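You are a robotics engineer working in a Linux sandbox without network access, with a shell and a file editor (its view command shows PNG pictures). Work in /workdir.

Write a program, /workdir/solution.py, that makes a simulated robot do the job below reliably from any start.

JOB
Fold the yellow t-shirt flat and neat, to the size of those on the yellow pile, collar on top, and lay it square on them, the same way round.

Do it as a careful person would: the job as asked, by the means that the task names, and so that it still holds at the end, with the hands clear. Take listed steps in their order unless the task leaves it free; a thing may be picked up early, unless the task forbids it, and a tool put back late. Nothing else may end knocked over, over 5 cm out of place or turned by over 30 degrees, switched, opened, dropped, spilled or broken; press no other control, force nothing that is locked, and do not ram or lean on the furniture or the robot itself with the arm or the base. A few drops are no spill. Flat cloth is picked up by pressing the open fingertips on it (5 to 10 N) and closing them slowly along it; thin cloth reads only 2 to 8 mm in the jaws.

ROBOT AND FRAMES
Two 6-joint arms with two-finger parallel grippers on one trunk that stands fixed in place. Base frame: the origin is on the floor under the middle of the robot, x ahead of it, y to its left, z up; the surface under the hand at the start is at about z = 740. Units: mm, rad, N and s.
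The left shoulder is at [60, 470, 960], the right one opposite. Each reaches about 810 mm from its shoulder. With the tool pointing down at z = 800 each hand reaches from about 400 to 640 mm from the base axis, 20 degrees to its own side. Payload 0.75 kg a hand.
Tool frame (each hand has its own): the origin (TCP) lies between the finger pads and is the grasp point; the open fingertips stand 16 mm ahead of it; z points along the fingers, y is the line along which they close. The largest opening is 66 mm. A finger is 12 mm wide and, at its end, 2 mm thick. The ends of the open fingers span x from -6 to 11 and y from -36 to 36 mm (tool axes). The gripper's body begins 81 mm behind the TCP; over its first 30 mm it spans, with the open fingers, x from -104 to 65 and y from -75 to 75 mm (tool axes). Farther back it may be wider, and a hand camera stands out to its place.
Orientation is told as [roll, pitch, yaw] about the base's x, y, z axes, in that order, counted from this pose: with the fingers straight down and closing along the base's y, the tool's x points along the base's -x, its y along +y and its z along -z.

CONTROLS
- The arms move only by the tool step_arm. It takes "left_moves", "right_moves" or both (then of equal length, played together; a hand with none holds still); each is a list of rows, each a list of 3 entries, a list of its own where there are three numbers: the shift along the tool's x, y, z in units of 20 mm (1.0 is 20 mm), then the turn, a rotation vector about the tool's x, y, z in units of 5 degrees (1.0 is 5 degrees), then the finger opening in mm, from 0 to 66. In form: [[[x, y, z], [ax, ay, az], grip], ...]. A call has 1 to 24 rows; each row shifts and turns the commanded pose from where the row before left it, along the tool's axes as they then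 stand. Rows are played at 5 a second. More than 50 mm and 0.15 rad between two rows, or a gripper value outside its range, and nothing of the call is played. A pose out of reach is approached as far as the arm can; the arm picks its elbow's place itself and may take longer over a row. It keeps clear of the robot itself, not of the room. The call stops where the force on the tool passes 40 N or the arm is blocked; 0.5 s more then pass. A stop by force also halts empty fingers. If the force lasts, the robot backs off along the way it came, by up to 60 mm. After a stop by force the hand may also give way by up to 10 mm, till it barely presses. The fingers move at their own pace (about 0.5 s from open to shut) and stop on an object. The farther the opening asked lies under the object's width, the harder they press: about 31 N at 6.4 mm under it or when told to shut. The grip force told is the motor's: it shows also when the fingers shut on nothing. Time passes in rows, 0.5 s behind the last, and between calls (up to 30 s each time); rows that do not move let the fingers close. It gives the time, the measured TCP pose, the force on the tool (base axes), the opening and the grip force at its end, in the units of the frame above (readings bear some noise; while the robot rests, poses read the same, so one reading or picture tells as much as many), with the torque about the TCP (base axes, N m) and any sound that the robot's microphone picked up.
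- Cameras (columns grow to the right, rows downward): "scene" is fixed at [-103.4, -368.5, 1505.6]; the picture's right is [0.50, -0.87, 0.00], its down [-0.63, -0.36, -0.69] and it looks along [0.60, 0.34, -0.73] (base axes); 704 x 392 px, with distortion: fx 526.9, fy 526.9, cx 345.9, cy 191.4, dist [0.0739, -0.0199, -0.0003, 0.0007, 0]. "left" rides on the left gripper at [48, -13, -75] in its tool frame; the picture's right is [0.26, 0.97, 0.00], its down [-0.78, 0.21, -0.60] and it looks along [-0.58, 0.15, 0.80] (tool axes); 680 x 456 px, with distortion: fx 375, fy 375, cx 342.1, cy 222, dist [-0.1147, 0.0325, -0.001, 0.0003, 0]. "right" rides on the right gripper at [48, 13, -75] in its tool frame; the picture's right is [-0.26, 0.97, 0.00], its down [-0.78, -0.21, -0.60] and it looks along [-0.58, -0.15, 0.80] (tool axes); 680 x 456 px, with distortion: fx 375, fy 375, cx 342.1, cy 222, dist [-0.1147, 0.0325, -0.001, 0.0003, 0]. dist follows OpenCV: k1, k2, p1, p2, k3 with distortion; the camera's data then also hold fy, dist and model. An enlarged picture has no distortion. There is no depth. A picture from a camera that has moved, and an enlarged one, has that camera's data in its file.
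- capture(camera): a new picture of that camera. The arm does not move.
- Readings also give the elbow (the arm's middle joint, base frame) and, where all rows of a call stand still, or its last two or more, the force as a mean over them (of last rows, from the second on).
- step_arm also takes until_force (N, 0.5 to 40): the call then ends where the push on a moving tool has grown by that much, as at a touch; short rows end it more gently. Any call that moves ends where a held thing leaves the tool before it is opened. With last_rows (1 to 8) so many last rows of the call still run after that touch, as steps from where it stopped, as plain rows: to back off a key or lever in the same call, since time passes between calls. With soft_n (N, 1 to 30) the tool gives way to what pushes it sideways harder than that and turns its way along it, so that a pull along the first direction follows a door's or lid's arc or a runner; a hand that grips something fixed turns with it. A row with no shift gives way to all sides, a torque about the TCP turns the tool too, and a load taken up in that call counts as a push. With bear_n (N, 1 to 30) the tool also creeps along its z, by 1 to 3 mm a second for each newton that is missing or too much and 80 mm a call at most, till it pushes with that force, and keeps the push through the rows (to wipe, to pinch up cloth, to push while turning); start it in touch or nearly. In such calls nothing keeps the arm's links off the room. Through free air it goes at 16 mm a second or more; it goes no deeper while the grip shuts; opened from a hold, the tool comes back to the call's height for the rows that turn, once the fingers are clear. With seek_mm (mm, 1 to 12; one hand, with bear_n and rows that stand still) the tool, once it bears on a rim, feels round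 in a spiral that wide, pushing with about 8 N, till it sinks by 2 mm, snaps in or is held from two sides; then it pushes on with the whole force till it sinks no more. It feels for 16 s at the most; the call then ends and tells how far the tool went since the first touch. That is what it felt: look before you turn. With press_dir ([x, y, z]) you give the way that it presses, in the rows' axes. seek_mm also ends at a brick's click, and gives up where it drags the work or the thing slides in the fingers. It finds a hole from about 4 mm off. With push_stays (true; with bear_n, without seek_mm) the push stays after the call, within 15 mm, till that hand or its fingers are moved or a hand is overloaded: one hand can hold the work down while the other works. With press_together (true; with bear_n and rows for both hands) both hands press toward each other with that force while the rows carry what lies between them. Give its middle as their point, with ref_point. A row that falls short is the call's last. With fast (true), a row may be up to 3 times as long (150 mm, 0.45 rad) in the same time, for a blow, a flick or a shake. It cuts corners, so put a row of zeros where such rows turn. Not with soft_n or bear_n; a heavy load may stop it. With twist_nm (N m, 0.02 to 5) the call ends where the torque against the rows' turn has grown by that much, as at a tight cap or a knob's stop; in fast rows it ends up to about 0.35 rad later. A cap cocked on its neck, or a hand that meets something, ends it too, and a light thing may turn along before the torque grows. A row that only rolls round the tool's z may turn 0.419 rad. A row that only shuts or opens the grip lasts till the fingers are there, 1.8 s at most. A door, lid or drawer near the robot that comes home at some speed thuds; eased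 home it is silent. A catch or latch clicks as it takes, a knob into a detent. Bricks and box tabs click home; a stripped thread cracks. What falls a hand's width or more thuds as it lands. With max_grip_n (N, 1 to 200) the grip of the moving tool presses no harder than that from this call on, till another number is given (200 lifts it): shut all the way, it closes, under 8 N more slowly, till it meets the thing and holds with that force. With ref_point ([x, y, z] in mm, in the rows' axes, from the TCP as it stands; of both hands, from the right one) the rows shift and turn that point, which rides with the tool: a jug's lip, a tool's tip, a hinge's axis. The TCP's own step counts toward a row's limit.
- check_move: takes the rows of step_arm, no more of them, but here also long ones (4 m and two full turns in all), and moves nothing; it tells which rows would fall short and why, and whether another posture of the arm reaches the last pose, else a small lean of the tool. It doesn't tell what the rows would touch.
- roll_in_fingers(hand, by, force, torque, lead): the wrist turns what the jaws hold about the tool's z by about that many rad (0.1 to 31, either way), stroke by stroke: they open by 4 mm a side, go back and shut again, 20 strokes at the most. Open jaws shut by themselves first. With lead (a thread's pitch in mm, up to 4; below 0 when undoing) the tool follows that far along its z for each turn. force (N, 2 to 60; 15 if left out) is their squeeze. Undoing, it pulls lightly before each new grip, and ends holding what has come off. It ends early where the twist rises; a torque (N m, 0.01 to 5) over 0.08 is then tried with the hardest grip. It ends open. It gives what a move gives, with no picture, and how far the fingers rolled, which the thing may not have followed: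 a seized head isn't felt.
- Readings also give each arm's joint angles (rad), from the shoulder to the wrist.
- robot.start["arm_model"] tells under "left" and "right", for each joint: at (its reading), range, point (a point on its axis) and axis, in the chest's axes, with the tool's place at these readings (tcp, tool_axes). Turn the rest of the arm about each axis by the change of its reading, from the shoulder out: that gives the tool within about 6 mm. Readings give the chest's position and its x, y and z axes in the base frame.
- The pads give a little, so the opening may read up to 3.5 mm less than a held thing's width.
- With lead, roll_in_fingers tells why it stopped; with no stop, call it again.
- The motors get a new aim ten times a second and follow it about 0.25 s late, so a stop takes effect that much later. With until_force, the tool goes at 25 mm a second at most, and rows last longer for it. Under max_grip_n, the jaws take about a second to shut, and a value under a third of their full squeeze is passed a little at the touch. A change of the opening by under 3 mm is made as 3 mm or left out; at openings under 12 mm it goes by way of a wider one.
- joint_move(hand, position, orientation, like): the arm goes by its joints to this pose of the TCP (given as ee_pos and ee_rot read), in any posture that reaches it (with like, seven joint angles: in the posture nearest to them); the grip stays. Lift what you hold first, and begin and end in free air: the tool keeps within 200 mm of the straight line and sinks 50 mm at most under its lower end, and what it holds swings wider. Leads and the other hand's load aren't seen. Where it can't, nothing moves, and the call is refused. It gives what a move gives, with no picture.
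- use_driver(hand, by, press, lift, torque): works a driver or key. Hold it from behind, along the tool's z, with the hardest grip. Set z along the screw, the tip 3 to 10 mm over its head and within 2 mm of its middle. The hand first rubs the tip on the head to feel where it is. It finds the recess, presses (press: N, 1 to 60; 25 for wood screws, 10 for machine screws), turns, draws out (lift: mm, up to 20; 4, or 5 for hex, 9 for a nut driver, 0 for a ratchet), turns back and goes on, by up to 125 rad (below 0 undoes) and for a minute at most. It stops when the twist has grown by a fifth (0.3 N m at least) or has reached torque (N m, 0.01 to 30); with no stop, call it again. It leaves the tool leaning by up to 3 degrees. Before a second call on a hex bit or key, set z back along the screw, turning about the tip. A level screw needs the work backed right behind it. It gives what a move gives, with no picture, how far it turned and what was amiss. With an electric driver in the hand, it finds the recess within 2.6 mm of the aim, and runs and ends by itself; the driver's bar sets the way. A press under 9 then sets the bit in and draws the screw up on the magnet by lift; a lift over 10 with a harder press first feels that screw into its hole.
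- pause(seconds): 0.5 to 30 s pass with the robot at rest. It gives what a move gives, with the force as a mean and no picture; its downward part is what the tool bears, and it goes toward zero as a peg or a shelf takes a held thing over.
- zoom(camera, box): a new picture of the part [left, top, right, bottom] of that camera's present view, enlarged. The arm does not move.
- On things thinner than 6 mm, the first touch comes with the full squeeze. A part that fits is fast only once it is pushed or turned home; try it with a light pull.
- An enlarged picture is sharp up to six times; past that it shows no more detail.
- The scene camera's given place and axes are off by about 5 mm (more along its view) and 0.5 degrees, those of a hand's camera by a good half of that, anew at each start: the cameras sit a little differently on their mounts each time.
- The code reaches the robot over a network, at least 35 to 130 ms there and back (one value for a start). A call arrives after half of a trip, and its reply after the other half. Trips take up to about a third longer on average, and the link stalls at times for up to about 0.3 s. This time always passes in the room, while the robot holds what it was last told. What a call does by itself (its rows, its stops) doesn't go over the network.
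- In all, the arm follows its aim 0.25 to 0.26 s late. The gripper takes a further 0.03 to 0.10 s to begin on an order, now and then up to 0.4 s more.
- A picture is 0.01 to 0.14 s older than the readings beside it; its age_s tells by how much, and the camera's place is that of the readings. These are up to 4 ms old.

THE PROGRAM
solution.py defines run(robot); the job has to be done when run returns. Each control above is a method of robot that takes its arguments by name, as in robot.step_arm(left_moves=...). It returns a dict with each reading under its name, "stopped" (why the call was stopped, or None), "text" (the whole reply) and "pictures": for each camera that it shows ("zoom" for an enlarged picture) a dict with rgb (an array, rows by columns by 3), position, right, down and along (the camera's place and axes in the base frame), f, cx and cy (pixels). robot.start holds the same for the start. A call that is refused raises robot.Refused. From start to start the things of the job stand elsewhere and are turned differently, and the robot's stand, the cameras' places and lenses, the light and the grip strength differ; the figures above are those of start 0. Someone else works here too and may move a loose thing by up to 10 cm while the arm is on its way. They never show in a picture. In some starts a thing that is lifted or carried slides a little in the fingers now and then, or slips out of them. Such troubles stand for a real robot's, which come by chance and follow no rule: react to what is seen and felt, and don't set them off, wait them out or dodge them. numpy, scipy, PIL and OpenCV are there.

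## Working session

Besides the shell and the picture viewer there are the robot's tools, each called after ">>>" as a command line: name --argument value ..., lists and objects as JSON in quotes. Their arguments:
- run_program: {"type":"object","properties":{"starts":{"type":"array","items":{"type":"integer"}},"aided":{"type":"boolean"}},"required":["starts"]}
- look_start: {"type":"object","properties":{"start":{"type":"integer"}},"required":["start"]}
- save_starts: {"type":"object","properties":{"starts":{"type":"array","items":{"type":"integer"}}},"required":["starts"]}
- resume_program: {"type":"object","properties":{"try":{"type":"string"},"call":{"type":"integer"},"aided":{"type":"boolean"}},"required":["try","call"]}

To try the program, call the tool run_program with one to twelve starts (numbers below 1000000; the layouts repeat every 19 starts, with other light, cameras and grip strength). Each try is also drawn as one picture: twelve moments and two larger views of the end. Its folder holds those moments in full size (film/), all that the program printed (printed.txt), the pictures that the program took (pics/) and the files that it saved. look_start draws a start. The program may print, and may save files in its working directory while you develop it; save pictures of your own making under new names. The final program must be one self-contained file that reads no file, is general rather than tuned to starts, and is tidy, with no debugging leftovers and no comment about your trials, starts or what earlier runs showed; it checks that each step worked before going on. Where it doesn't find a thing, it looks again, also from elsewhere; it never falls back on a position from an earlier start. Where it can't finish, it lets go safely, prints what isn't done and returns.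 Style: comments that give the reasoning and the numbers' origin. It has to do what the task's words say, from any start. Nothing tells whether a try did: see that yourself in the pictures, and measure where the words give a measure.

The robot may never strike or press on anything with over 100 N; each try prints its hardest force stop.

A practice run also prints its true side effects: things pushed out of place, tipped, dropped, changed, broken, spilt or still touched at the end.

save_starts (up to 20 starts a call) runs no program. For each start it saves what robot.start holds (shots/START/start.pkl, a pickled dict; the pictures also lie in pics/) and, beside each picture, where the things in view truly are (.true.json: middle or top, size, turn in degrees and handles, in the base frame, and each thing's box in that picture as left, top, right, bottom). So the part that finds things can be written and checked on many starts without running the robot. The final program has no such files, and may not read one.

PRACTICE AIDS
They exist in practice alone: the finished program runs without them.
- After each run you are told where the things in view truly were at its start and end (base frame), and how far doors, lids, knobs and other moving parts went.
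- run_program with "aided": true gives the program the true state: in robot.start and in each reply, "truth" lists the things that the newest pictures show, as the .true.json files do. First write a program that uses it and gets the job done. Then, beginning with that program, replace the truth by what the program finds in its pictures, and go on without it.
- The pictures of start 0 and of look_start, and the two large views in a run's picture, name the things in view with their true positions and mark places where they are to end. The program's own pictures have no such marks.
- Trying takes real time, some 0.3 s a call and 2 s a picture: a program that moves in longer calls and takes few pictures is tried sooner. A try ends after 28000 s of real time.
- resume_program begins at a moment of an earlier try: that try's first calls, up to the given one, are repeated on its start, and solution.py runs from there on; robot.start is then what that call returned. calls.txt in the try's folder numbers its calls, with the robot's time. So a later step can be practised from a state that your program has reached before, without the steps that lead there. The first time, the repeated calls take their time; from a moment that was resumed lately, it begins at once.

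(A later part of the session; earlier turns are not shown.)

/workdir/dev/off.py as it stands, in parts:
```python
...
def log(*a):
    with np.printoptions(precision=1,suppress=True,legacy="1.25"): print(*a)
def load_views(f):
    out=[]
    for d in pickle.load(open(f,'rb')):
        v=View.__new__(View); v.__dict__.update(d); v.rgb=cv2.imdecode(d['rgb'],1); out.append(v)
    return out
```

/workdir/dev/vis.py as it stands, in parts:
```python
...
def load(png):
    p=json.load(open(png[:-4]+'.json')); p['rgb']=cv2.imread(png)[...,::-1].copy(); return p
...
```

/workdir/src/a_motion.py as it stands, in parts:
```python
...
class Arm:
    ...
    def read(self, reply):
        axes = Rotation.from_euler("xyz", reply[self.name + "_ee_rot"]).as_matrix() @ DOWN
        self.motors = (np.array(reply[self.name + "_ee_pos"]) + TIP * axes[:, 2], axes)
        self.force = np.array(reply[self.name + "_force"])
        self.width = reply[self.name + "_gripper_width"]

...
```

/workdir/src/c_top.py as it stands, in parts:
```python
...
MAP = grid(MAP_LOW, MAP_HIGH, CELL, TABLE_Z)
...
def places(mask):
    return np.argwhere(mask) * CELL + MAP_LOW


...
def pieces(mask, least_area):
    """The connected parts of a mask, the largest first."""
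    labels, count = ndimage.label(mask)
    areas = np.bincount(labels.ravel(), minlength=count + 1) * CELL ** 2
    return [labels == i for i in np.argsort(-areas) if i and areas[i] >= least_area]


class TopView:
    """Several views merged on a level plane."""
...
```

```bash
cd /workdir && cat dev/seq.py dev/mv.py dev/tops.py dev/crops.py dev/off.py dev/plans.py dev/sub.py; python3 dev/seq.py 036; ls runs | tail -22
```

```text
import sys,glob,re
for r in sorted(glob.glob('/workdir/runs/%s*'%sys.argv[1]),key=lambda r:(len(r),r)):
    t=open(r+'/log.txt').read()
    print(r.split('start')[-1].rjust(3),' '.join(a+(b[1:] if a in('side','ends') else '') for a,b in re.findall(r'LOOK \d+ (\w+) area (\S+)',t)[1:]))
    for pat in sys.argv[2:]:
        for l in t.split('\n'):
            if re.search(pat,l): print('      ',re.sub(r' +',' ',l)[:170])
import sys,glob,re
# usage: mv.py RUN start:look ... : the log of the move before that look
for a in sys.argv[2:]:
    s,k=a.split(':'); t=open(f'/workdir/runs/{sys.argv[1]}_start{s}/log.txt').read()
    j=t.find(f'LOOK {k} '); t=t[t.index(f'LOOK {int(k)-1} '):j]; print('==',a)
    for l in t.split('\n')[2:]:
        if re.search(r'w 6[56]\S* \|.*w 6[56]',l) or 'fit agr' in l: continue
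        print(re.sub(r' +',' ',re.sub(r' real \d+|array','',l))[:230])
import sys,glob,os; sys.path.insert(0,'/workdir/dev')
from vis import *
# usage: tops.py RUN [pattern] [cols] [width] [crop]
runs=sorted(glob.glob('/workdir/runs/%s*'%sys.argv[1]) if '_' not in sys.argv[1] else sum([glob.glob('/workdir/runs/'+a) for a in sys.argv[1].split(',')],[]),key=lambda r:(r.split('_')[0],len(r),r))
pat=sys.argv[2] if len(sys.argv)>2 else 'top*.jpg'
n=int(sys.argv[3]) if len(sys.argv)>3 else 0
W=int(sys.argv[4]) if len(sys.argv)>4 else 1800
crop=sys.argv[5] if len(sys.argv)>5 else 'w'
rows=[[f for p in pat.split(',') for f in sorted(glob.glob(r+'/'+p))] for r in runs]
cols=n or max(map(len,rows)); ims=[]
for r,fs in zip(runs,rows):
    for f in fs:
        m=cv2.imread(f)
        if m.shape[1]==1020: m={'w':m[20:680,40:700],'p':m[130:660,490:],'a':m}[crop]
        s=(W//cols)/m.shape[1]; m=cv2.resize(m,None,fx=s,fy=s,interpolation=cv2.INTER_AREA)
        ims.append(cv2.putText(m,r.split('start')[-1]+':'+os.path.basename(f)[:-4].replace('top',''),(4,14),0,0.5,(0,0,255),1))
    if not n and ims: ims+=[ims[0]*0]*(cols-len(fs))
cv2.imwrite('/workdir/pics/a.jpg',tile(ims,cols),[1,90]); print(len(ims))
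import sys,glob,os,re; sys.path.insert(0,'/workdir/dev')
from vis import *
# usage: crops.py RUN 'pat[:n],...' cell [mm] [groups per row]: crops centred on the outlined cloth
runs=sorted(glob.glob('/workdir/runs/%s*'%sys.argv[1]) if '_' not in sys.argv[1] else sum([glob.glob('/workdir/runs/'+a) for a in sys.argv[1].split(',')],[]),key=lambda r:(r.split('_')[0],len(r),r))
cell=int(sys.argv[3]); mm=int(sys.argv[4]) if len(sys.argv)>4 else 360; G=int(sys.argv[5]) if len(sys.argv)>5 else 1
ims=[]
for r in runs:
    row=[]
    for p in sys.argv[2].split(','):
        p,i=(p.split(':')+['-1'])[:2]; fs=sorted(glob.glob(f'{r}/top*{p}*.jpg'))
        try: f=fs[int(i)]
        except IndexError: row.append(np.zeros((cell,cell,3),np.uint8)); continue
        m=cv2.imread(f); t=open(r+'/log.txt').read(); t=t[t.index('LOOK %d '%int(os.path.basename(f)[3:5])):]
        q=re.search(r"(?:'centre':|middle) \[ *(-?[\d.]+),? +(-?[\d.]+)",t); c=(819-float(q[1]),319-float(q[2]))
        m=cv2.resize(cv2.getRectSubPix(m,(mm,mm),(float(c[1]),float(c[0]))),(cell,cell),interpolation=cv2.INTER_AREA)
        row.append(cv2.putText(m,r.split('start')[-1]+':'+os.path.basename(f)[3:-4],(4,14),0,0.5,(0,0,255),1))
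    if any(m.any() for m in row): ims+=row
n=len(row)*G; cv2.imwrite('/workdir/pics/a.jpg',tile(ims+[ims[0]*0]*(-len(ims)%n),n),[1,90])
import sys,pickle,glob,os; sys.path.insert(0,'/workdir/dev')
exec(''.join(open(f).read() for f in sorted(glob.glob('/workdir/src/*.py'))+['/workdir/dev/dbg.py']))
from vis import tile
def log(*a):
    with np.printoptions(precision=1,suppress=True,legacy="1.25"): print(*a)
def load_views(f):
    out=[]
    for d in pickle.load(open(f,'rb')):
        v=View.__new__(View); v.__dict__.update(d); v.rgb=cv2.imdecode(d['rgb'],1); out.append(v)
    return out
exec(open('/workdir/dev/off.py').read()); exec(open('/workdir/dev/which.py').read())
from fake import Fake
ROOMS={0:(174,812,242,-634),1:(206,904,240,-638),2:(212,918,240,-640),3:(170,858,194,-688),4:(174,852,188,-690),5:(210,906,240,-638),6:(180,864,188,-692),7:(176,860,188,-688),12:(176,802,244,-636),13:(212,920,240,-642),14:(212,912,242,-638),15:(256,960,186,-690),
 8:(174,812,240,-636),9:(174,812,240,-636),10:(174,812,240,-636),11:(174,852,188,-690),16:(174,852,188,-690),17:(210,906,240,-638),18:(210,906,240,-638)}
def job(n):
    J=Job(Spy(Fake(12))); J.room.near,J.room.far,J.room.left,J.room.right=ROOMS[n]
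    x,y,a=PILES[n]; J.room.pile=Frame(np.array([x,y],float),direction(np.radians(a)),np.array([225.,189])); J.room.pile_height=35
    J.pile_mask=J.room.pile.outside(MAP[...,:2])<10; J.see_pile=lambda:None
    def keep(o,**k): J.last=J.plan(o)
    J.move_cloth=J.slide_cloth=keep
    return J
def cloth_of(f,h=3,relief=False):
    top=TopView(load_views(f),h); m=max(pieces(top.cloth&(MAP[...,1]<250),8000),key=lambda m:places(m)[:,1].mean())
    return Cloth(m,top.red,top.relief(m) if relief else np.zeros(m.shape))
def fake_packet(f):
    m=f.outside(MAP[...,:2])<0
    return Cloth(m,length(MAP[...,:2]-f.place((f.size[0]/2-144,0)))<35,np.zeros(m.shape))
def fake_strip(x,y,w):
    p=np.array([(0,0),(w,0),(w,412),(w/2+53,436),(w/2,420),(w/2-53,436),(0,412)])+(x,y-436)
    m=cv2.fillPoly(np.zeros(MAP.shape[:2],np.uint8),[np.int32(to_cells(p))],1)>0
    return Cloth(m,m&False,np.zeros(m.shape))
A='src/a_motion.py'; B='src/b_camera.py'; C='src/c_top.py'; D='src/d_shirt.py'; W='src/e_work.py'; F='src/f_job.py'
def sub(f,a,b,c=1):
    s=open(f).read(); assert a in s,(f,a); open(f,'w').write(s.replace(a,b,c))
def block(f,a,z,b):
    s=open(f).read(); i=s.index(a); j=s.index(z,i) if z else len(s); open(f,'w').write(s[:i]+b+s[j:])
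  0 drag ends.62 side.96 first strip half slid towed squared
  1 drag ends.57 ends.88 side.86 drag ends.74 side.97 first strip half drag drag ends.39 ends.75
  3 drag ends.62 side.98 first drag ends.65 drag ends.68 ends.65 drag ends.59 ends.73 drag ends.73
  4 drag endsX ends.52 drag ends.58 drag ends.55 ends.91 first strip halfX halfX halfX drag
  5 drag ends.60 side.96 side.99 firstX firstX firstX side.98 firstX side.62 drag ends.62 side.94 side.99
  6 drag ends.62 side.98 side.99 first strip drag ends.60 drag ends.54 ends.91 drag ends.39 ends.40
  7 drag ends.59 ends.83 side.93 side.90 first drag ends.38 ends.65 drag ends.74 side.94 first strip
 12 drag endsX ends.60 side.93 side.04 first strip half slid slid towed squared
 13 drag ends.59 ends.91 side.88 drag ends.60 ends.76 drag ends.74 side.90 side.00 first strip half
 15 drag ends.62 side.99 first drag ends.40 ends.64 drag ends.72 side.80 side.86 drag ends.66 side.92
 17 drag ends.63 side.95 first strip half drag ends.43 ends.58 drag ends.52 ends.70 side.92 first
 18 drag ends.30 ends.62 drag ends.58 drag ends.56 ends.40 drag ends.36 ends.72 drag ends.48 ends.92
026_start2
027_start2
028_start2
029_start2
030_start2
031_start2
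032_start2
033_start2
034_start2
035_start2
036_start0
036_start1
036_start12
036_start13
036_start15
036_start17
036_start18
036_start3
036_start4
036_start5
036_start6
036_start7
```

View /workdir/start0/pics/000_scene.png

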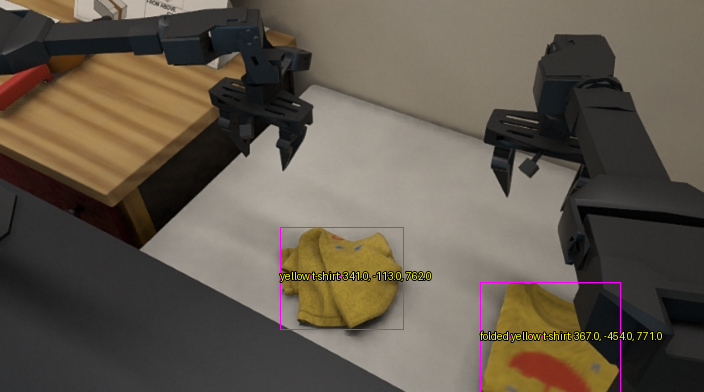

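```bash
cd /workdir && python3 dev/tops.py 036_start0,036_start1,036_start3,036_start7 'top0[1-8]*.jpg' 8 2000
```

```text
32
```

View /workdir/pics/a.jpg

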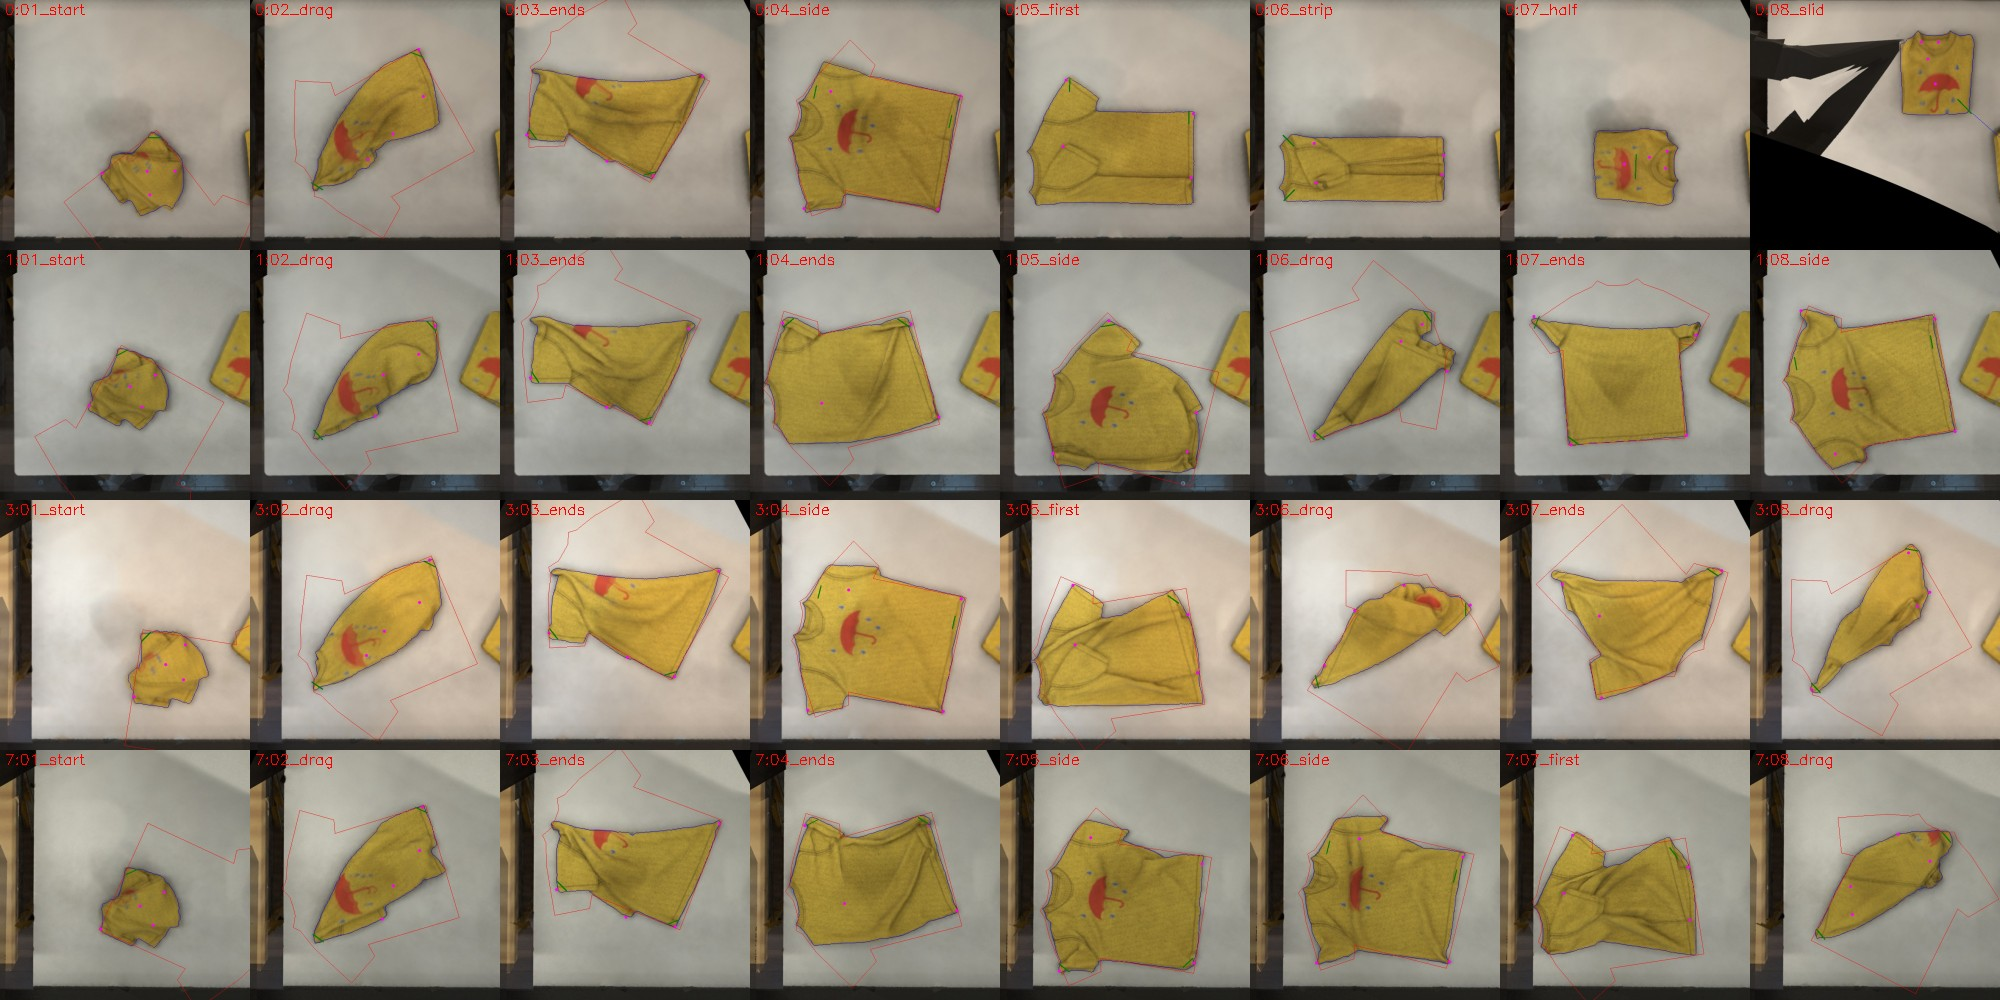

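```bash
cd /workdir && grep -m2 TRUTH runs/036_start0/log.txt; cat > dev/cache2.py <<'EOF'
exec(open('/workdir/dev/off.py').read())
import re
out=pickle.load(open('/workdir/dev/c2.pkl','rb')) if os.path.exists('/workdir/dev/c2.pkl') else {}
for r in sum([sorted(glob.glob(f'/workdir/runs/{a}_*')) for a in sys.argv[1:]],[]):
    t=open(r+'/log.txt').read()
    for m in re.finditer(r'LOOK (\d+) (\w+) area[^\n]*\n(TRUTH \w+ (\{[^\n]*\}))?',t):
        k=int(m[1]); tag=m[2]; key=(os.path.basename(r)[:3],int(r.split('start')[-1]),k)
        if key in out or not tag.startswith(('drag','ends','side','first','strip','start','half','top','diag')): continue
        f=f'{r}/views{k:02d}.pkl'
        if not os.path.exists(f): continue
        top=TopView(load_views(f),3); ps=pieces(top.cloth&(MAP[...,1]<250),8000)
        if not ps: continue
        mask=max(ps,key=lambda m:places(m)[:,1].mean())
        out[key]=dict(tag=tag,mask=np.packbits(mask),red=np.packbits(top.red),truth=eval(m[4]).get('own_corners') if m[4] else None)
pickle.dump(out,open('/workdir/dev/c2.pkl','wb')); print(len(out))
EOF
time python3 dev/cache2.py 024 036
```

```text
TRUTH start {'centre': [341.0, -113.0, 762.0], 'corners': [[451.0, -123.0, 750.0], [332.0, 15.0, 745.0], [232.0, -88.0, 755.0], [309.0, -203.0, 757.0]], 'top_z': 805.0, 'own_corners': [[285.0, -116.0, 743.0], [347.0, -109.0, 742.0], [348.0, -183.0, 741.0], [342.0, 10.0, 742.0]], 'lies_open': 0.22, 'neck': [396.0, -97.0, 742.0]}
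TRUTH drag {'centre': [458.0, -39.0, 754.0], 'corners': [[669.0, -166.0, 751.0], [379.0, 103.0, 747.0], [294.0, 104.0, 742.0], [475.0, -221.0, 753.0]], 'top_z': 795.0, 'own_corners': [[545.0, -178.0, 741.0], [669.0, -166.0, 751.0], [446.0, -98.0, 741.0], [378.0, -32.0, 741.0]], 'lies_open': 0.42, 'neck': [327.0, 65.0, 742.0]}
166
real	0m31.324s
user	0m25.615s
sys	0m10.215s
```

```bash
cd /workdir && python3 dev/tops.py 036 'top*ends.jpg' 9 2000
```

```text
55
```

View /workdir/pics/a.jpg

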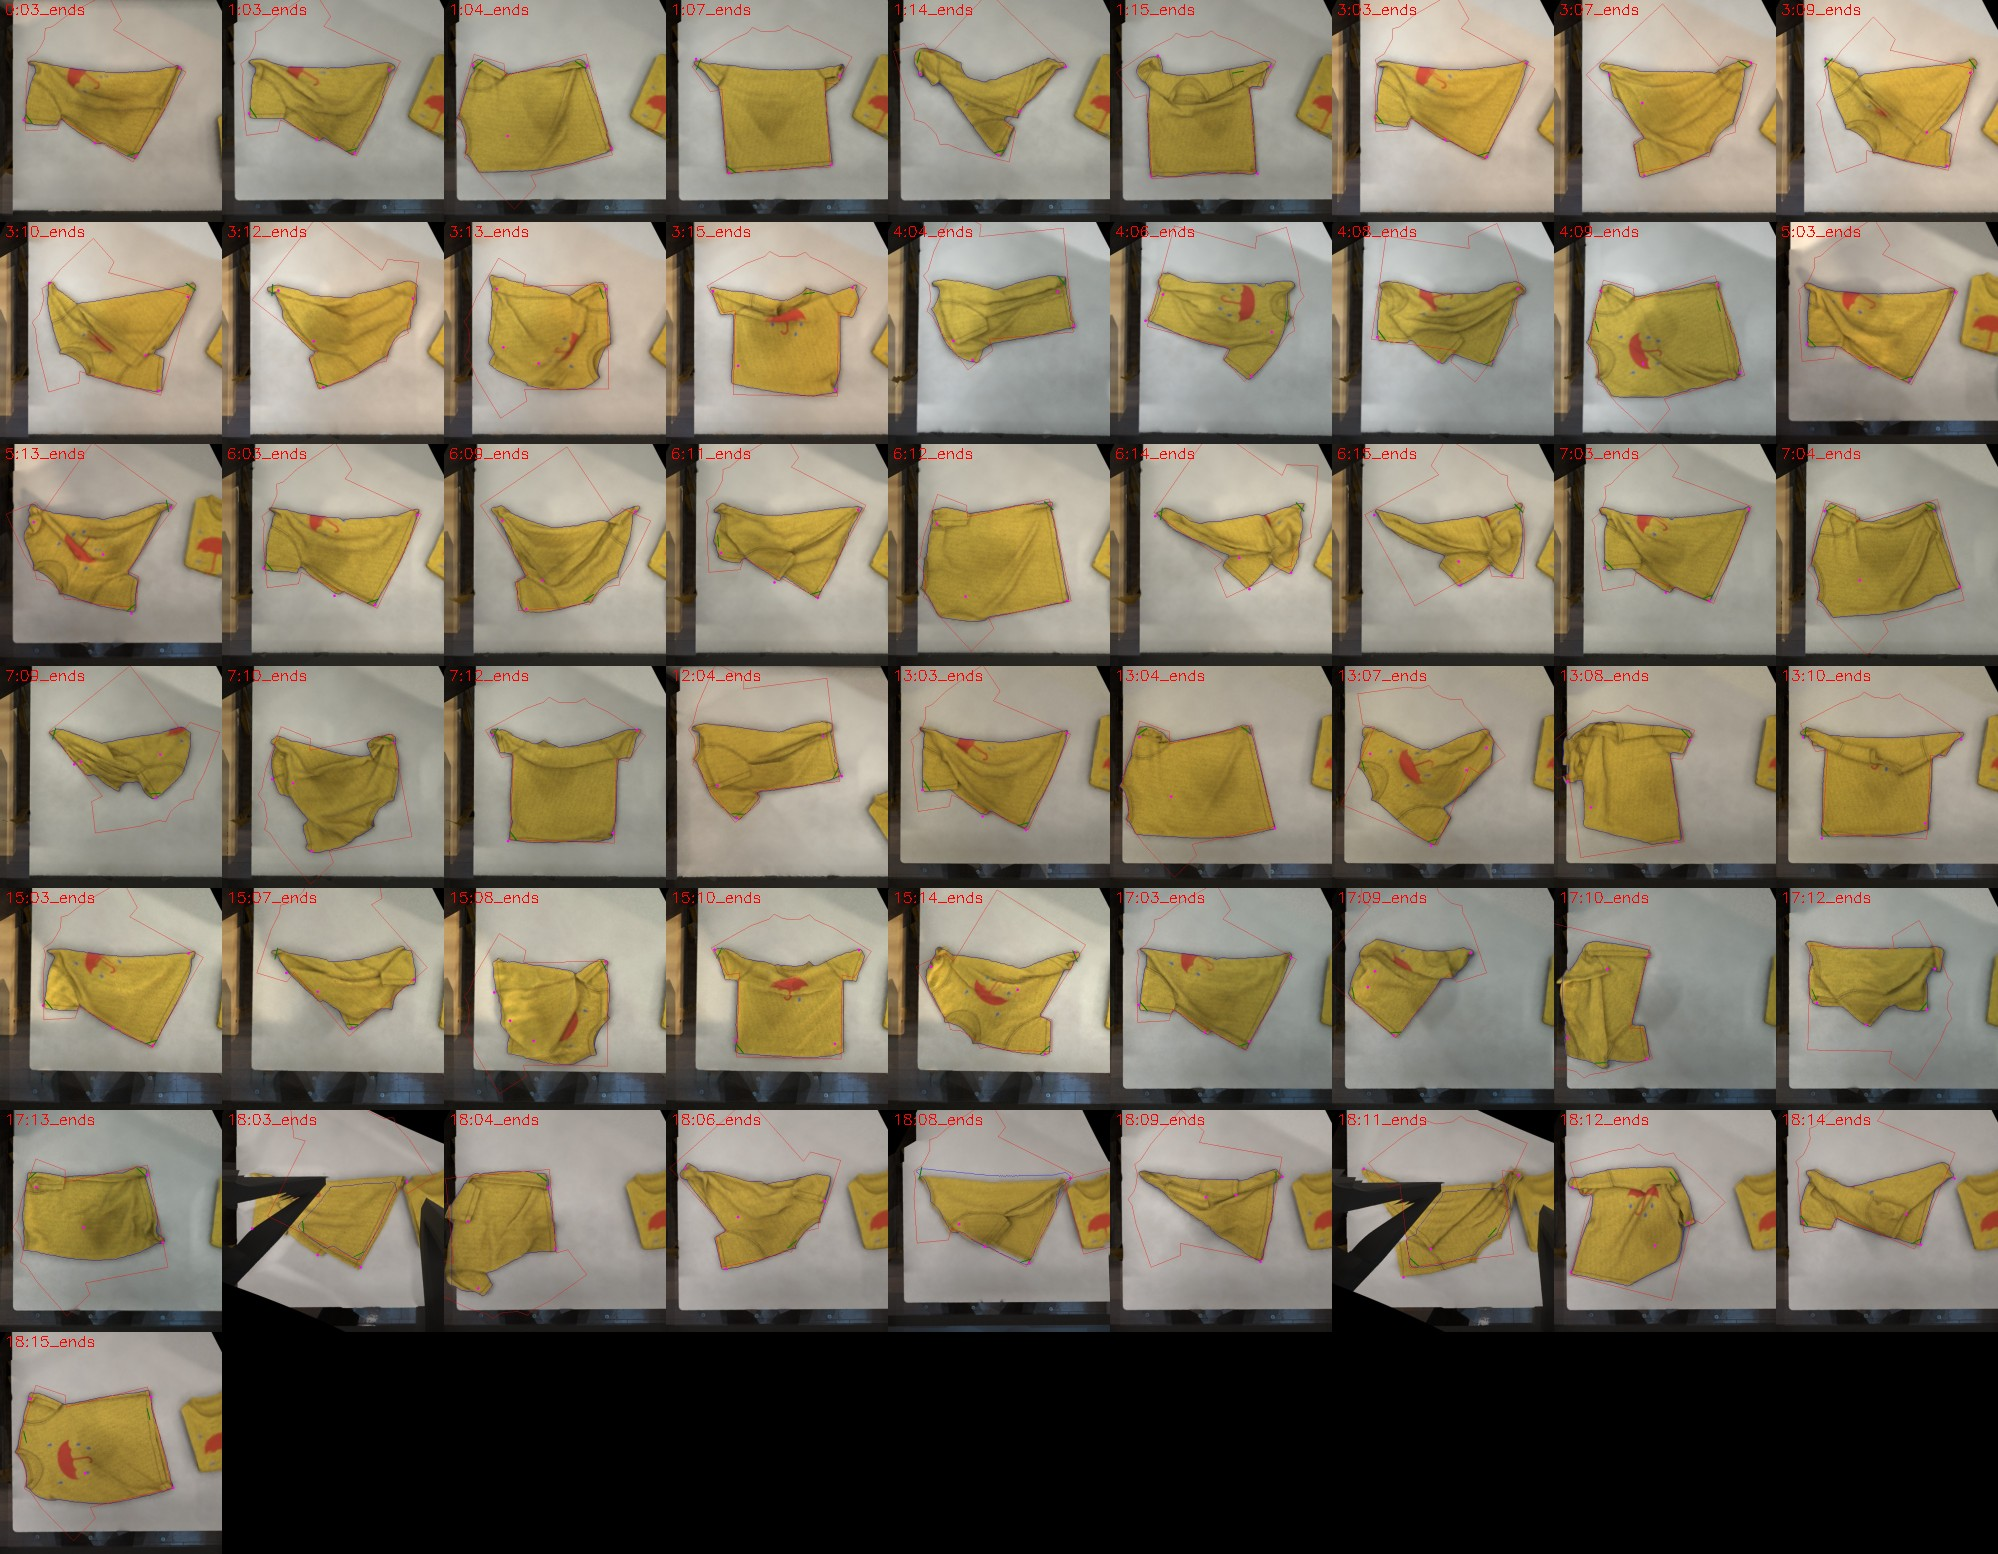

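```bash
cd /workdir && python3 dev/crops.py 030_start2,036_start0,036_start1,036_start12,036_start13,036_start17,036_start6,036_start7 'strip:0,half' 480 500 2; grep -h "RECT" runs/030_start2/log.txt runs/036_start{0,1,12,13,17}/log.txt | cut -c1-170
```

```text
  RECT the strip [362. -24.] 90.0 [436. 160.] bulges [2. 2. 2.] fill 0.95
  RECT the strip [355. -16.] 90.0 [436. 178.] bulges [2. 6. 0.] fill 0.94 lump 10.3 print 
  RECT the packet [359.7 -78.6] -92.0 [225.3 202.8] bulges [3.  7.6 1.8] fill 0.87 lump 9.1 print [-144.8  -11.4]
  RECT the packet [ 606.5 -214.4] -0.0 [222.  194.1] bulges [0.6 3.6 0.6] fill 0.91 lump 10.1 print [-141.9   -5.3]
  RECT the packet [ 356.7 -459. ] 6.0 [222.  207.4] bulges [2.4 2.  1.1] fill 0.9 lump 9.6 print [-149.3  -10.5]
  RECT the packet [ 358.  -458.2] 5.0 [220.4 205.2] bulges [2.7 2.1 0.5] fill 0.91 lump 9.0 print [-147.4   -8.5]
  RECT the strip [357. -12.] 90.0 [432. 182.] bulges [6. 4. 6.] fill 0.91 lump 20.9 print 
  RECT the packet [358.5 -62.2] -94.0 [229.9 221.3] bulges [8.2 3.7 5.6] fill 0.85 lump 31.4 print [-147.7  -23.1]
  RECT the strip [354. -18.] 90.0 [436. 180.] bulges [2. 4. 2.] fill 0.94 lump 13.6 print 
  RECT the packet [350.8 -92. ] -89.0 [223.2 206.6] bulges [0.7 4.5 6.8] fill 0.89 lump 19.6 print [-137.9  -22. ]
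  RECT the packet [ 426.  -105.8] -1.0 [224.9 204.2] bulges [2.6 2.6 3.8] fill 0.88 lump 18.7 print [-136.7  -19.5]
  RECT the packet [ 426.  -105.8] -1.0 [224.9 204.2] bulges [2.6 2.6 3.8] fill 0.88 lump 18.7 print [-136.7  -19.5]
  RECT the packet [ 434.7 -103.1] 10.0 [226.  203.7] bulges [3.2 1.8 4.7] fill 0.87 lump 20.6 print [-137.9  -19.6]
  RECT the packet [ 340.3 -448.7] 30.0 [217.8 217.3] bulges [2.9 1.3 2.9] fill 0.86 lump 17.7 print [-141.7  -27.6]
  RECT the packet [ 343.8 -443.6] 33.0 [224.7 218.7] bulges [3.  2.  3.8] fill 0.84 lump 13.2 print [-146.1  -20.2]
  RECT the strip [351.  -23.4] 88.0 [440.2 176.9] bulges [2.3 8.2 2.5] fill 0.92 lump 9.6 print 
  RECT the packet [340.3 -90.3] -92.0 [224.  200.4] bulges [2.3 1.9 1.5] fill 0.89 lump 25.4 print [-145.8  -21.2]
  RECT the strip [359.5 -16.5] 88.0 [436.6 184.9] bulges [ 4.4 13.   6. ] fill 0.89 lump 7.7 print 
```

View /workdir/pics/a.jpg

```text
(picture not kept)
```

```bash
cd /workdir && python3 dev/mv.py 036 17:7 13:15 0:7; for s in 17 13 0 12; do grep -hE "TRUTH (strip|half)" runs/036_start$s/log.txt | head -2 | sed 's/\.0//g' | sed "s/'corners.*top_z/top_z/"; done; python3 dev/tops.py 030_start2 'snap*.jpg' 4 2000
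```

```text
== 17:7
 RECT the strip [359.5 -16.5] 88.0 [436.6 184.9] bulges [ 4.4 13. 6. ] fill 0.89 lump 7.7 print 
 unreachable the left hand cannot follow the cloth's way [[435.0, -196.0, 30.0], [275.0, -181.0, 30.0]]
 unreachable the left hand cannot follow the cloth's way [[435.0, -176.0, 30.0], [276.0, -161.0, 30.0]]
 plan cost 4.14 cpu 2.5 [('l', 'off', -15.0, 'z0', ([-0.1, 0.2]), 'z1', ([ 0.2, -0.7])), ('r', 'off', 30.0, 'z0', ([0.2, 0.6]), 'z1', ([0.1, 0.2]))] to [[436, -156, 30], [276, -141, 30]]
MOVE [('l', ([442.5, 169.8]), 43.0), ('r', ([292.7, 184.2]), 133.0)]
 #144 rows 13 t 203.3 | l at [445 166 825] err [ 2 -4 5] F [1 0 3] w 40.0 | r at [292 181 819] err [ 0 -3 -1] F [-2 -6 2] w 40.0
 #145 rows 2 t 204.3 | l at [445 166 772] err [ 2 -4 7] F [ 1 -1 2] w 40.0 | r at [293 180 762] err [ 1 -3 -3] F [-3 -8 3] w 40.0
 #147 rows 3 t 205.7 | l at [443 169 740] err [ 3 -5 7] F [1 0 3] w 40.0 | r at [296 187 746] err [4 0 3] F [ -3 -11 6] w 40.0
 #148 rows 1 t 206.5 | l at [443 169 739] err [ 3 -5 9] F [-2 0 8] w 40.0 | r at [297 188 745] err [5 1 5] F [-5 -9 7] w 40.0
 #149 rows 1 t 207.3 | l at [443 169 739] err [ 3 -5 9] F [-2 2 8] w 40.0 | r at [297 189 745] err [5 1 8] F [ -3 -10 9] w 40.0
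 #150 rows 8 t 209.5 | l at [440 166 739] err [ 0 -8 7] F [-1 0 8] w 4.0 | r at [303 188 745] err [11 1 6] F [-1 -7 7] w 6.5
 #151 rows 2 t 211.1 | l at [437 169 745] err [ -5 -1 -10] F [ 0 -1 -3] w 2.5 | r at [301 181 746] err [ 8 -3 -9] F [ 4 12 -2] w 6.2
 #152 rows 24 t 216.5 | l at [424 -57 818] err [-12 99 47] F [-10 8 1] w 2.5 | r at [294 -41 811] err [ 17 106 44] F [ 8 8 -3] w 4.0
 #153 rows 7 t 218.5 | l at [ 413 -165 768] err [-23 -9 -2] F [-12 9 4] w 2.2 | r at [ 285 -142 771] err [9 0 1] F [ 7 4 -2] w 3.7
 #154 rows 7 t 220.5 | l at [ 429 -131 858] err [ 0 -1 -15] F [ 8 -11 -4] w 30.1 | r at [ 275 -151 875] err [ 0 -2 -9] F [ 1 1 -4] w 29.8
 DID fold_in_half

== 13:15
 RECT the strip [351. -23.4] 88.0 [440.2 176.9] bulges [2.3 8.2 2.5] fill 0.92 lump 9.6 print 
 unreachable the left hand cannot follow the cloth's way [[424.0, -193.0, 30.0], [272.0, -185.0, 30.0]]
 plan cost 4.12 cpu 1.9 [('l', 'off', 0.0, 'z0', ([-0.1, 0.1]), 'z1', ([ 0.4, -0.6])), ('r', 'off', 30.0, 'z0', ([0.1, 0.5]), 'z1', ([0.1, 0.2]))] to [[425, -173, 30], [273, -165, 30]]
MOVE [('l', ([428.4, 165.9]), 44.0), ('r', ([286.4, 174.1]), 134.0)]
 #269 rows 14 t 426.4 | l at [427 162 821] err [-1 -4 1] F [ 1 -1 2] w 40.0 | r at [288 175 814] err [ 2 1 -6] F [ -5 -11 1] w 40.0
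 #270 rows 2 t 427.4 | l at [427 161 769] err [-1 -5 4] F [ 1 -1 3] w 40.0 | r at [289 176 766] err [3 2 1] F [1 1 1] w 40.0
 #272 rows 3 t 428.9 | l at [429 165 744] err [ 0 -6 9] F [-3 2 8] w 40.0 | r at [289 176 749] err [ 5 4 10] F [-2 -6 10] w 40.0
 #273 rows 8 t 431.1 | l at [426 160 744] err [ -3 -11 7] F [-6 3 8] w 2.5 | r at [295 175 749] err [11 3 8] F [-1 -3 8] w 7.6
 #274 rows 2 t 432.1 | l at [422 165 747] err [-6 -1 -8] F [-2 2 -2] w 2.5 | r at [293 172 750] err [ 7 -2 -5] F [-2 -5 3] w 6.8
 #275 rows 24 t 437.6 | l at [ 418 -112 819] err [-12 60 51] F [-5 6 2] w 2.2 | r at [278 -99 816] err [ 6 65 45] F [ 5 5 -4] w 3.6
 #276 rows 5 t 439.2 | l at [ 415 -175 768] err [-10 -2 -2] F [-7 12 4] w 2.2 | r at [ 273 -165 773] err [1 0 2] F [-1 -4 2] w 3.6
 #277 rows 7 t 441.2 | l at [ 410 -152 857] err [ 0 -1 -15] F [ 6 -11 -4] w 30.2 | r at [ 266 -175 874] err [ -5 -2 -10] F [ 0 0 -4] w 30.6
 DID fold_in_half

== 0:7
 RECT the strip [355. -16.] 90.0 [436. 178.] bulges [2. 6. 0.] fill 0.94 lump 10.3 print 
 unreachable the left hand cannot follow the cloth's way [[433.0, -183.0, 30.0], [279.0, -185.0, 30.0]]
 plan cost 4.33 cpu 2.5 [('l', 'off', -15.0, 'z0', ([-0.1, 0.2]), 'z1', ([ 0.4, -0.6])), ('r', 'off', 30.0, 'z0', ([0.1, 0.5]), 'z1', ([0.1, 0.1]))] to [[433, -163, 30], [279, -165, 30]]
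MOVE [('l', ([428., 178.]), 45.0), ('r', ([284., 176.]), 135.0)]
 #138 rows 14 t 199.1 | l at [428 175 825] err [ 0 -3 5] F [-2 1 0] w 39.4 | r at [287 169 814] err [ 3 -7 -7] F [ -5 -14 1] w 40.0
 #139 rows 2 t 200.3 | l at [429 174 773] err [ 1 -4 8] F [ 0 -1 2] w 39.4 | r at [289 173 765] err [ 5 -3 0] F [1 2 2] w 40.0
 #141 rows 3 t 201.8 | l at [429 176 743] err [ 1 -6 11] F [-2 2 10] w 39.7 | r at [290 177 749] err [10 -2 9] F [ -5 -13 10] w 40.0
 #142 rows 8 t 204.1 | l at [425 171 743] err [ -3 -11 8] F [-2 -2 13] w 5.4 | r at [297 177 749] err [18 -2 7] F [ 4 6 10] w 7.0
 #143 rows 2 t 205.6 | l at [420 176 745] err [ -8 -2 -10] F [ 2 -3 -4] w 2.4 | r at [295 173 750] err [11 -3 -5] F [ 6 13 2] w 6.5
 #144 rows 24 t 211.2 | l at [ 427 -114 822] err [-3 50 52] F [-7 11 1] w 2.4 | r at [ 283 -119 815] err [ 3 47 45] F [ 6 7 -2] w 3.5
 #145 rows 4 t 212.6 | l at [ 429 -163 771] err [-4 -1 1] F [-5 10 4] w 2.4 | r at [ 285 -166 775] err [ 6 -1 5] F [2 2 3] w 3.5
 #146 rows 7 t 214.6 | l at [ 418 -140 859] err [ 1 1 -13] F [ 5 -10 -5] w 29.4 | r at [ 275 -174 877] err [ 1 -7 -8] F [ 0 0 -4] w 30.5
 DID fold_in_half

TRUTH strip {'centre': [363, -2, 748], top_z': 772, 'own_corners': [[387, -223, 751], [335, -226, 747], [430, 102, 751], [347, 115, 755]], 'lies_open': 0.49, 'neck': [364, 192, 742]}
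TRUTH half {'centre': [351, -91, 753], top_z': 791, 'own_corners': [[394, -139, 748], [343, -151, 745], [376, -162, 741], [387, -97, 761]], 'lies_open': 0.31, 'neck': [331, -215, 744]}
TRUTH strip {'centre': [346, -13, 748], top_z': 773, 'own_corners': [[362, -234, 757], [322, -232, 747], [393, 93, 760], [318, 93, 752]], 'lies_open': 0.47, 'neck': [348, 183, 742]}
TRUTH half {'centre': [340, -77, 755], top_z': 793, 'own_corners': [[369, -166, 751], [332, -171, 747], [375, -120, 751], [397, -45, 762]], 'lies_open': 0.27, 'neck': [323, -190, 743]}
TRUTH strip {'centre': [355, -4, 747], top_z': 768, 'own_corners': [[389, -232, 756], [338, -227, 757], [421, 110, 747], [317, 105, 765]], 'lies_open': 0.49, 'neck': [357, 190, 742]}
TRUTH half {'centre': [365, -71, 754], top_z': 779, 'own_corners': [[400, -162, 752], [355, -158, 754], [384, -115, 746], [366, -49, 745]], 'lies_open': 0.28, 'neck': [371, -181, 742]}
TRUTH strip {'centre': [359, -12, 749], top_z': 785, 'own_corners': [[392, -235, 761], [333, -233, 753], [413, 94, 752], [327, 99, 763]], 'lies_open': 0.5, 'neck': [355, 182, 742]}
TRUTH half {'centre': [356, -85, 755], top_z': 792, 'own_corners': [[396, -162, 750], [341, -170, 751], [384, -137, 761], [370, -56, 757]], 'lies_open': 0.27, 'neck': [352, -202, 742]}
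10
```

View /workdir/pics/a.jpg

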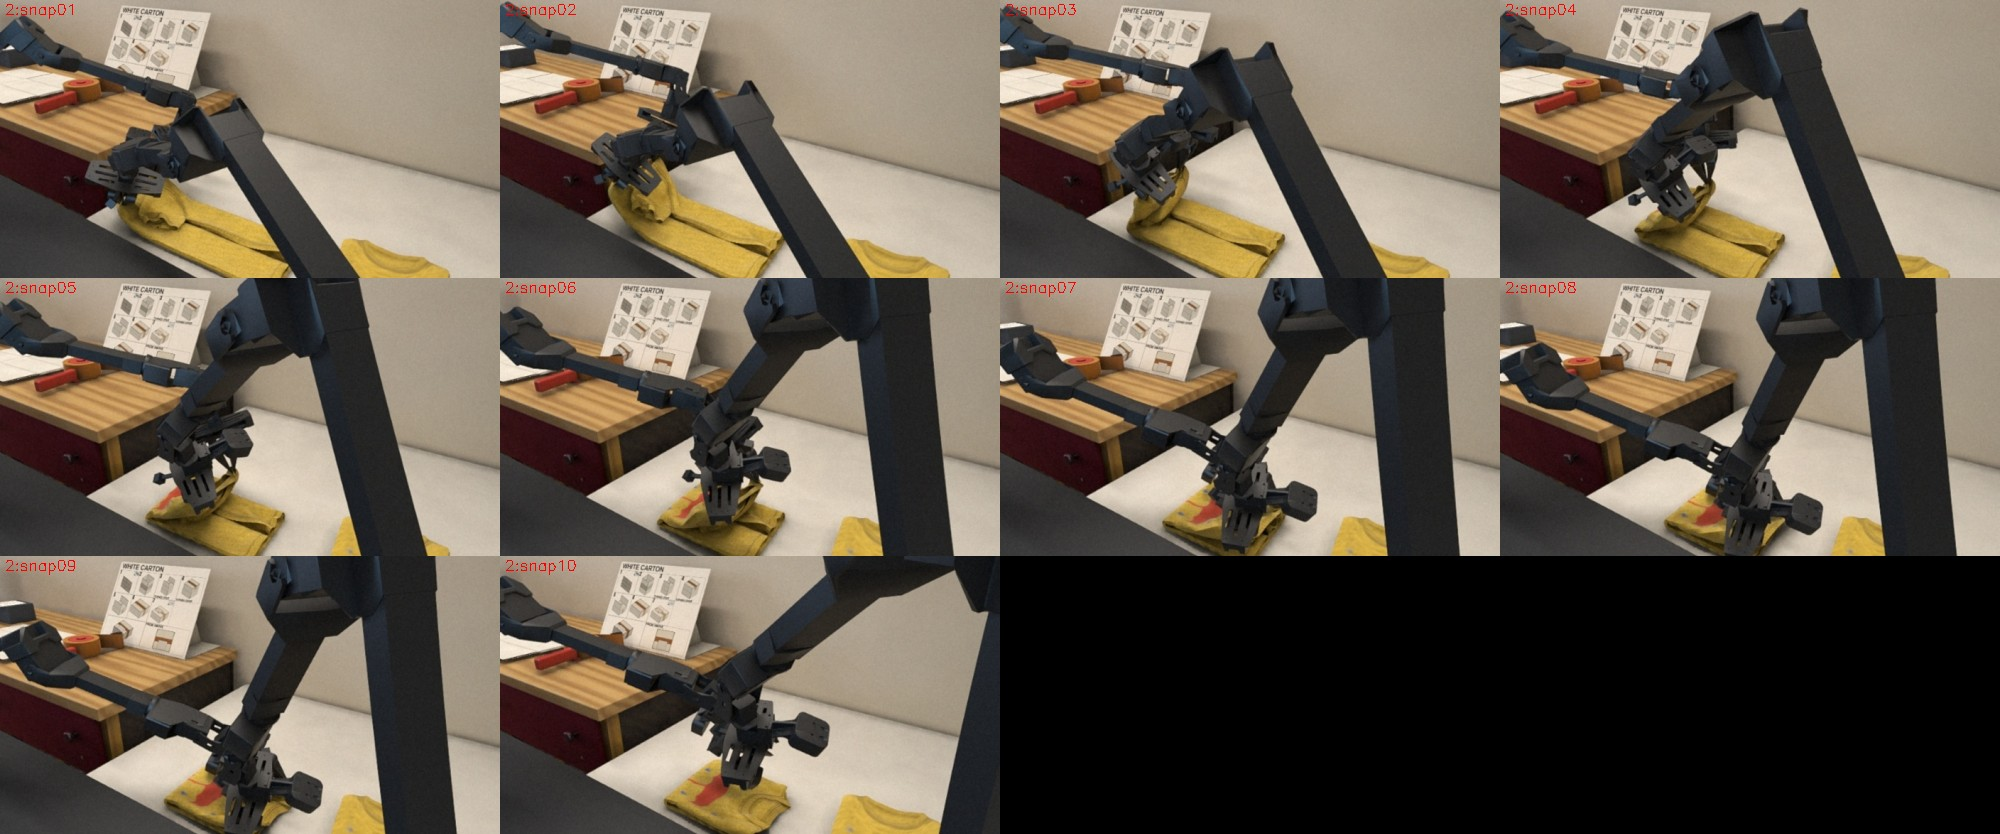

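```bash
cd /workdir && python3 dev/tops.py 025_*,026_*,027_*,028_*,029_*,030_*,031_*,032_*,033_*,034_*,035_* 'top*.jpg' 7 1900; cat dev/st.py dev/state.py; grep -h "LOOK 6 " runs/036_start{0,17}/log.txt
```

```text
25

def restore(J):
    for a,(o,m) in zip(J.arms,[[[-0.01481, 0.00084, -0.00969, 0.02994, -0.0132, -0.03596], [-0.00119, -0.00351, -0.00012, 2.82776, -1.13706, -2.73867]], [[-0.01133, -0.00592, 0.00139, 0.02162, -0.0041, 0.05378], [-0.00155, -0.00461, 0.00044, -0.26792, -0.29224, -2.44549]]]): a.offset=np.array(o); a.mount=np.array(m)
    J.room.near,J.room.left,J.room.right=[210.0, 240.0, -638.0]
    J.room.pile=Frame(*np.array([[388.15756, -381.39209], [0.99062, 0.13664], [218.55152, 182.88916]])); J.room.pile_height=35.88391
    J.pile_mask=cv2.fillPoly(np.zeros(MAP.shape[:2],np.uint8),[np.int32(to_cells([[506.0, -426.0], [492.0, -318.0], [474.0, -296.0], [464.0, -286.0], [450.0, -286.0], [292.0, -310.0], [280.0, -312.0], [272.0, -320.0], [270.0, -324.0], [268.0, -354.0], [268.0, -356.0], [270.0, -388.0], [272.0, -390.0], [372.0, -478.0], [380.0, -484.0], [386.0, -486.0], [390.0, -486.0], [418.0, -484.0], [474.0, -476.0], [484.0, -474.0], [488.0, -472.0], [490.0, -470.0], [506.0, -428.0]]))],1)>0
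    J.room.far=918
import sys,pickle,numpy as np
d=pickle.load(open(f'/workdir/runs/{sys.argv[1]}/state.pkl','rb')); L=lambda x:np.round(np.array(x,float),5).tolist()
open('/workdir/dev/st.py','w').write(f'''
def restore(J):
    for a,(o,m) in zip(J.arms,{L(d['off'])}): a.offset=np.array(o); a.mount=np.array(m)
    J.room.near,J.room.far,J.room.left,J.room.right={L(d['room'])}
    J.room.pile=Frame(*np.array({L(d['pile'])})); J.room.pile_height={L(d['h'])}
''')
LOOK 6 strip area 0.53 print 0.00 H [ 6.1 10.1 14.2 18.3 24.2] call 137 middle [352.9 -21. ]
LOOK 6 strip area 0.52 print 0.00 H [ 3.7  9.5 14.7 17.6 22.1] call 143 middle [355.8 -15.6]
```

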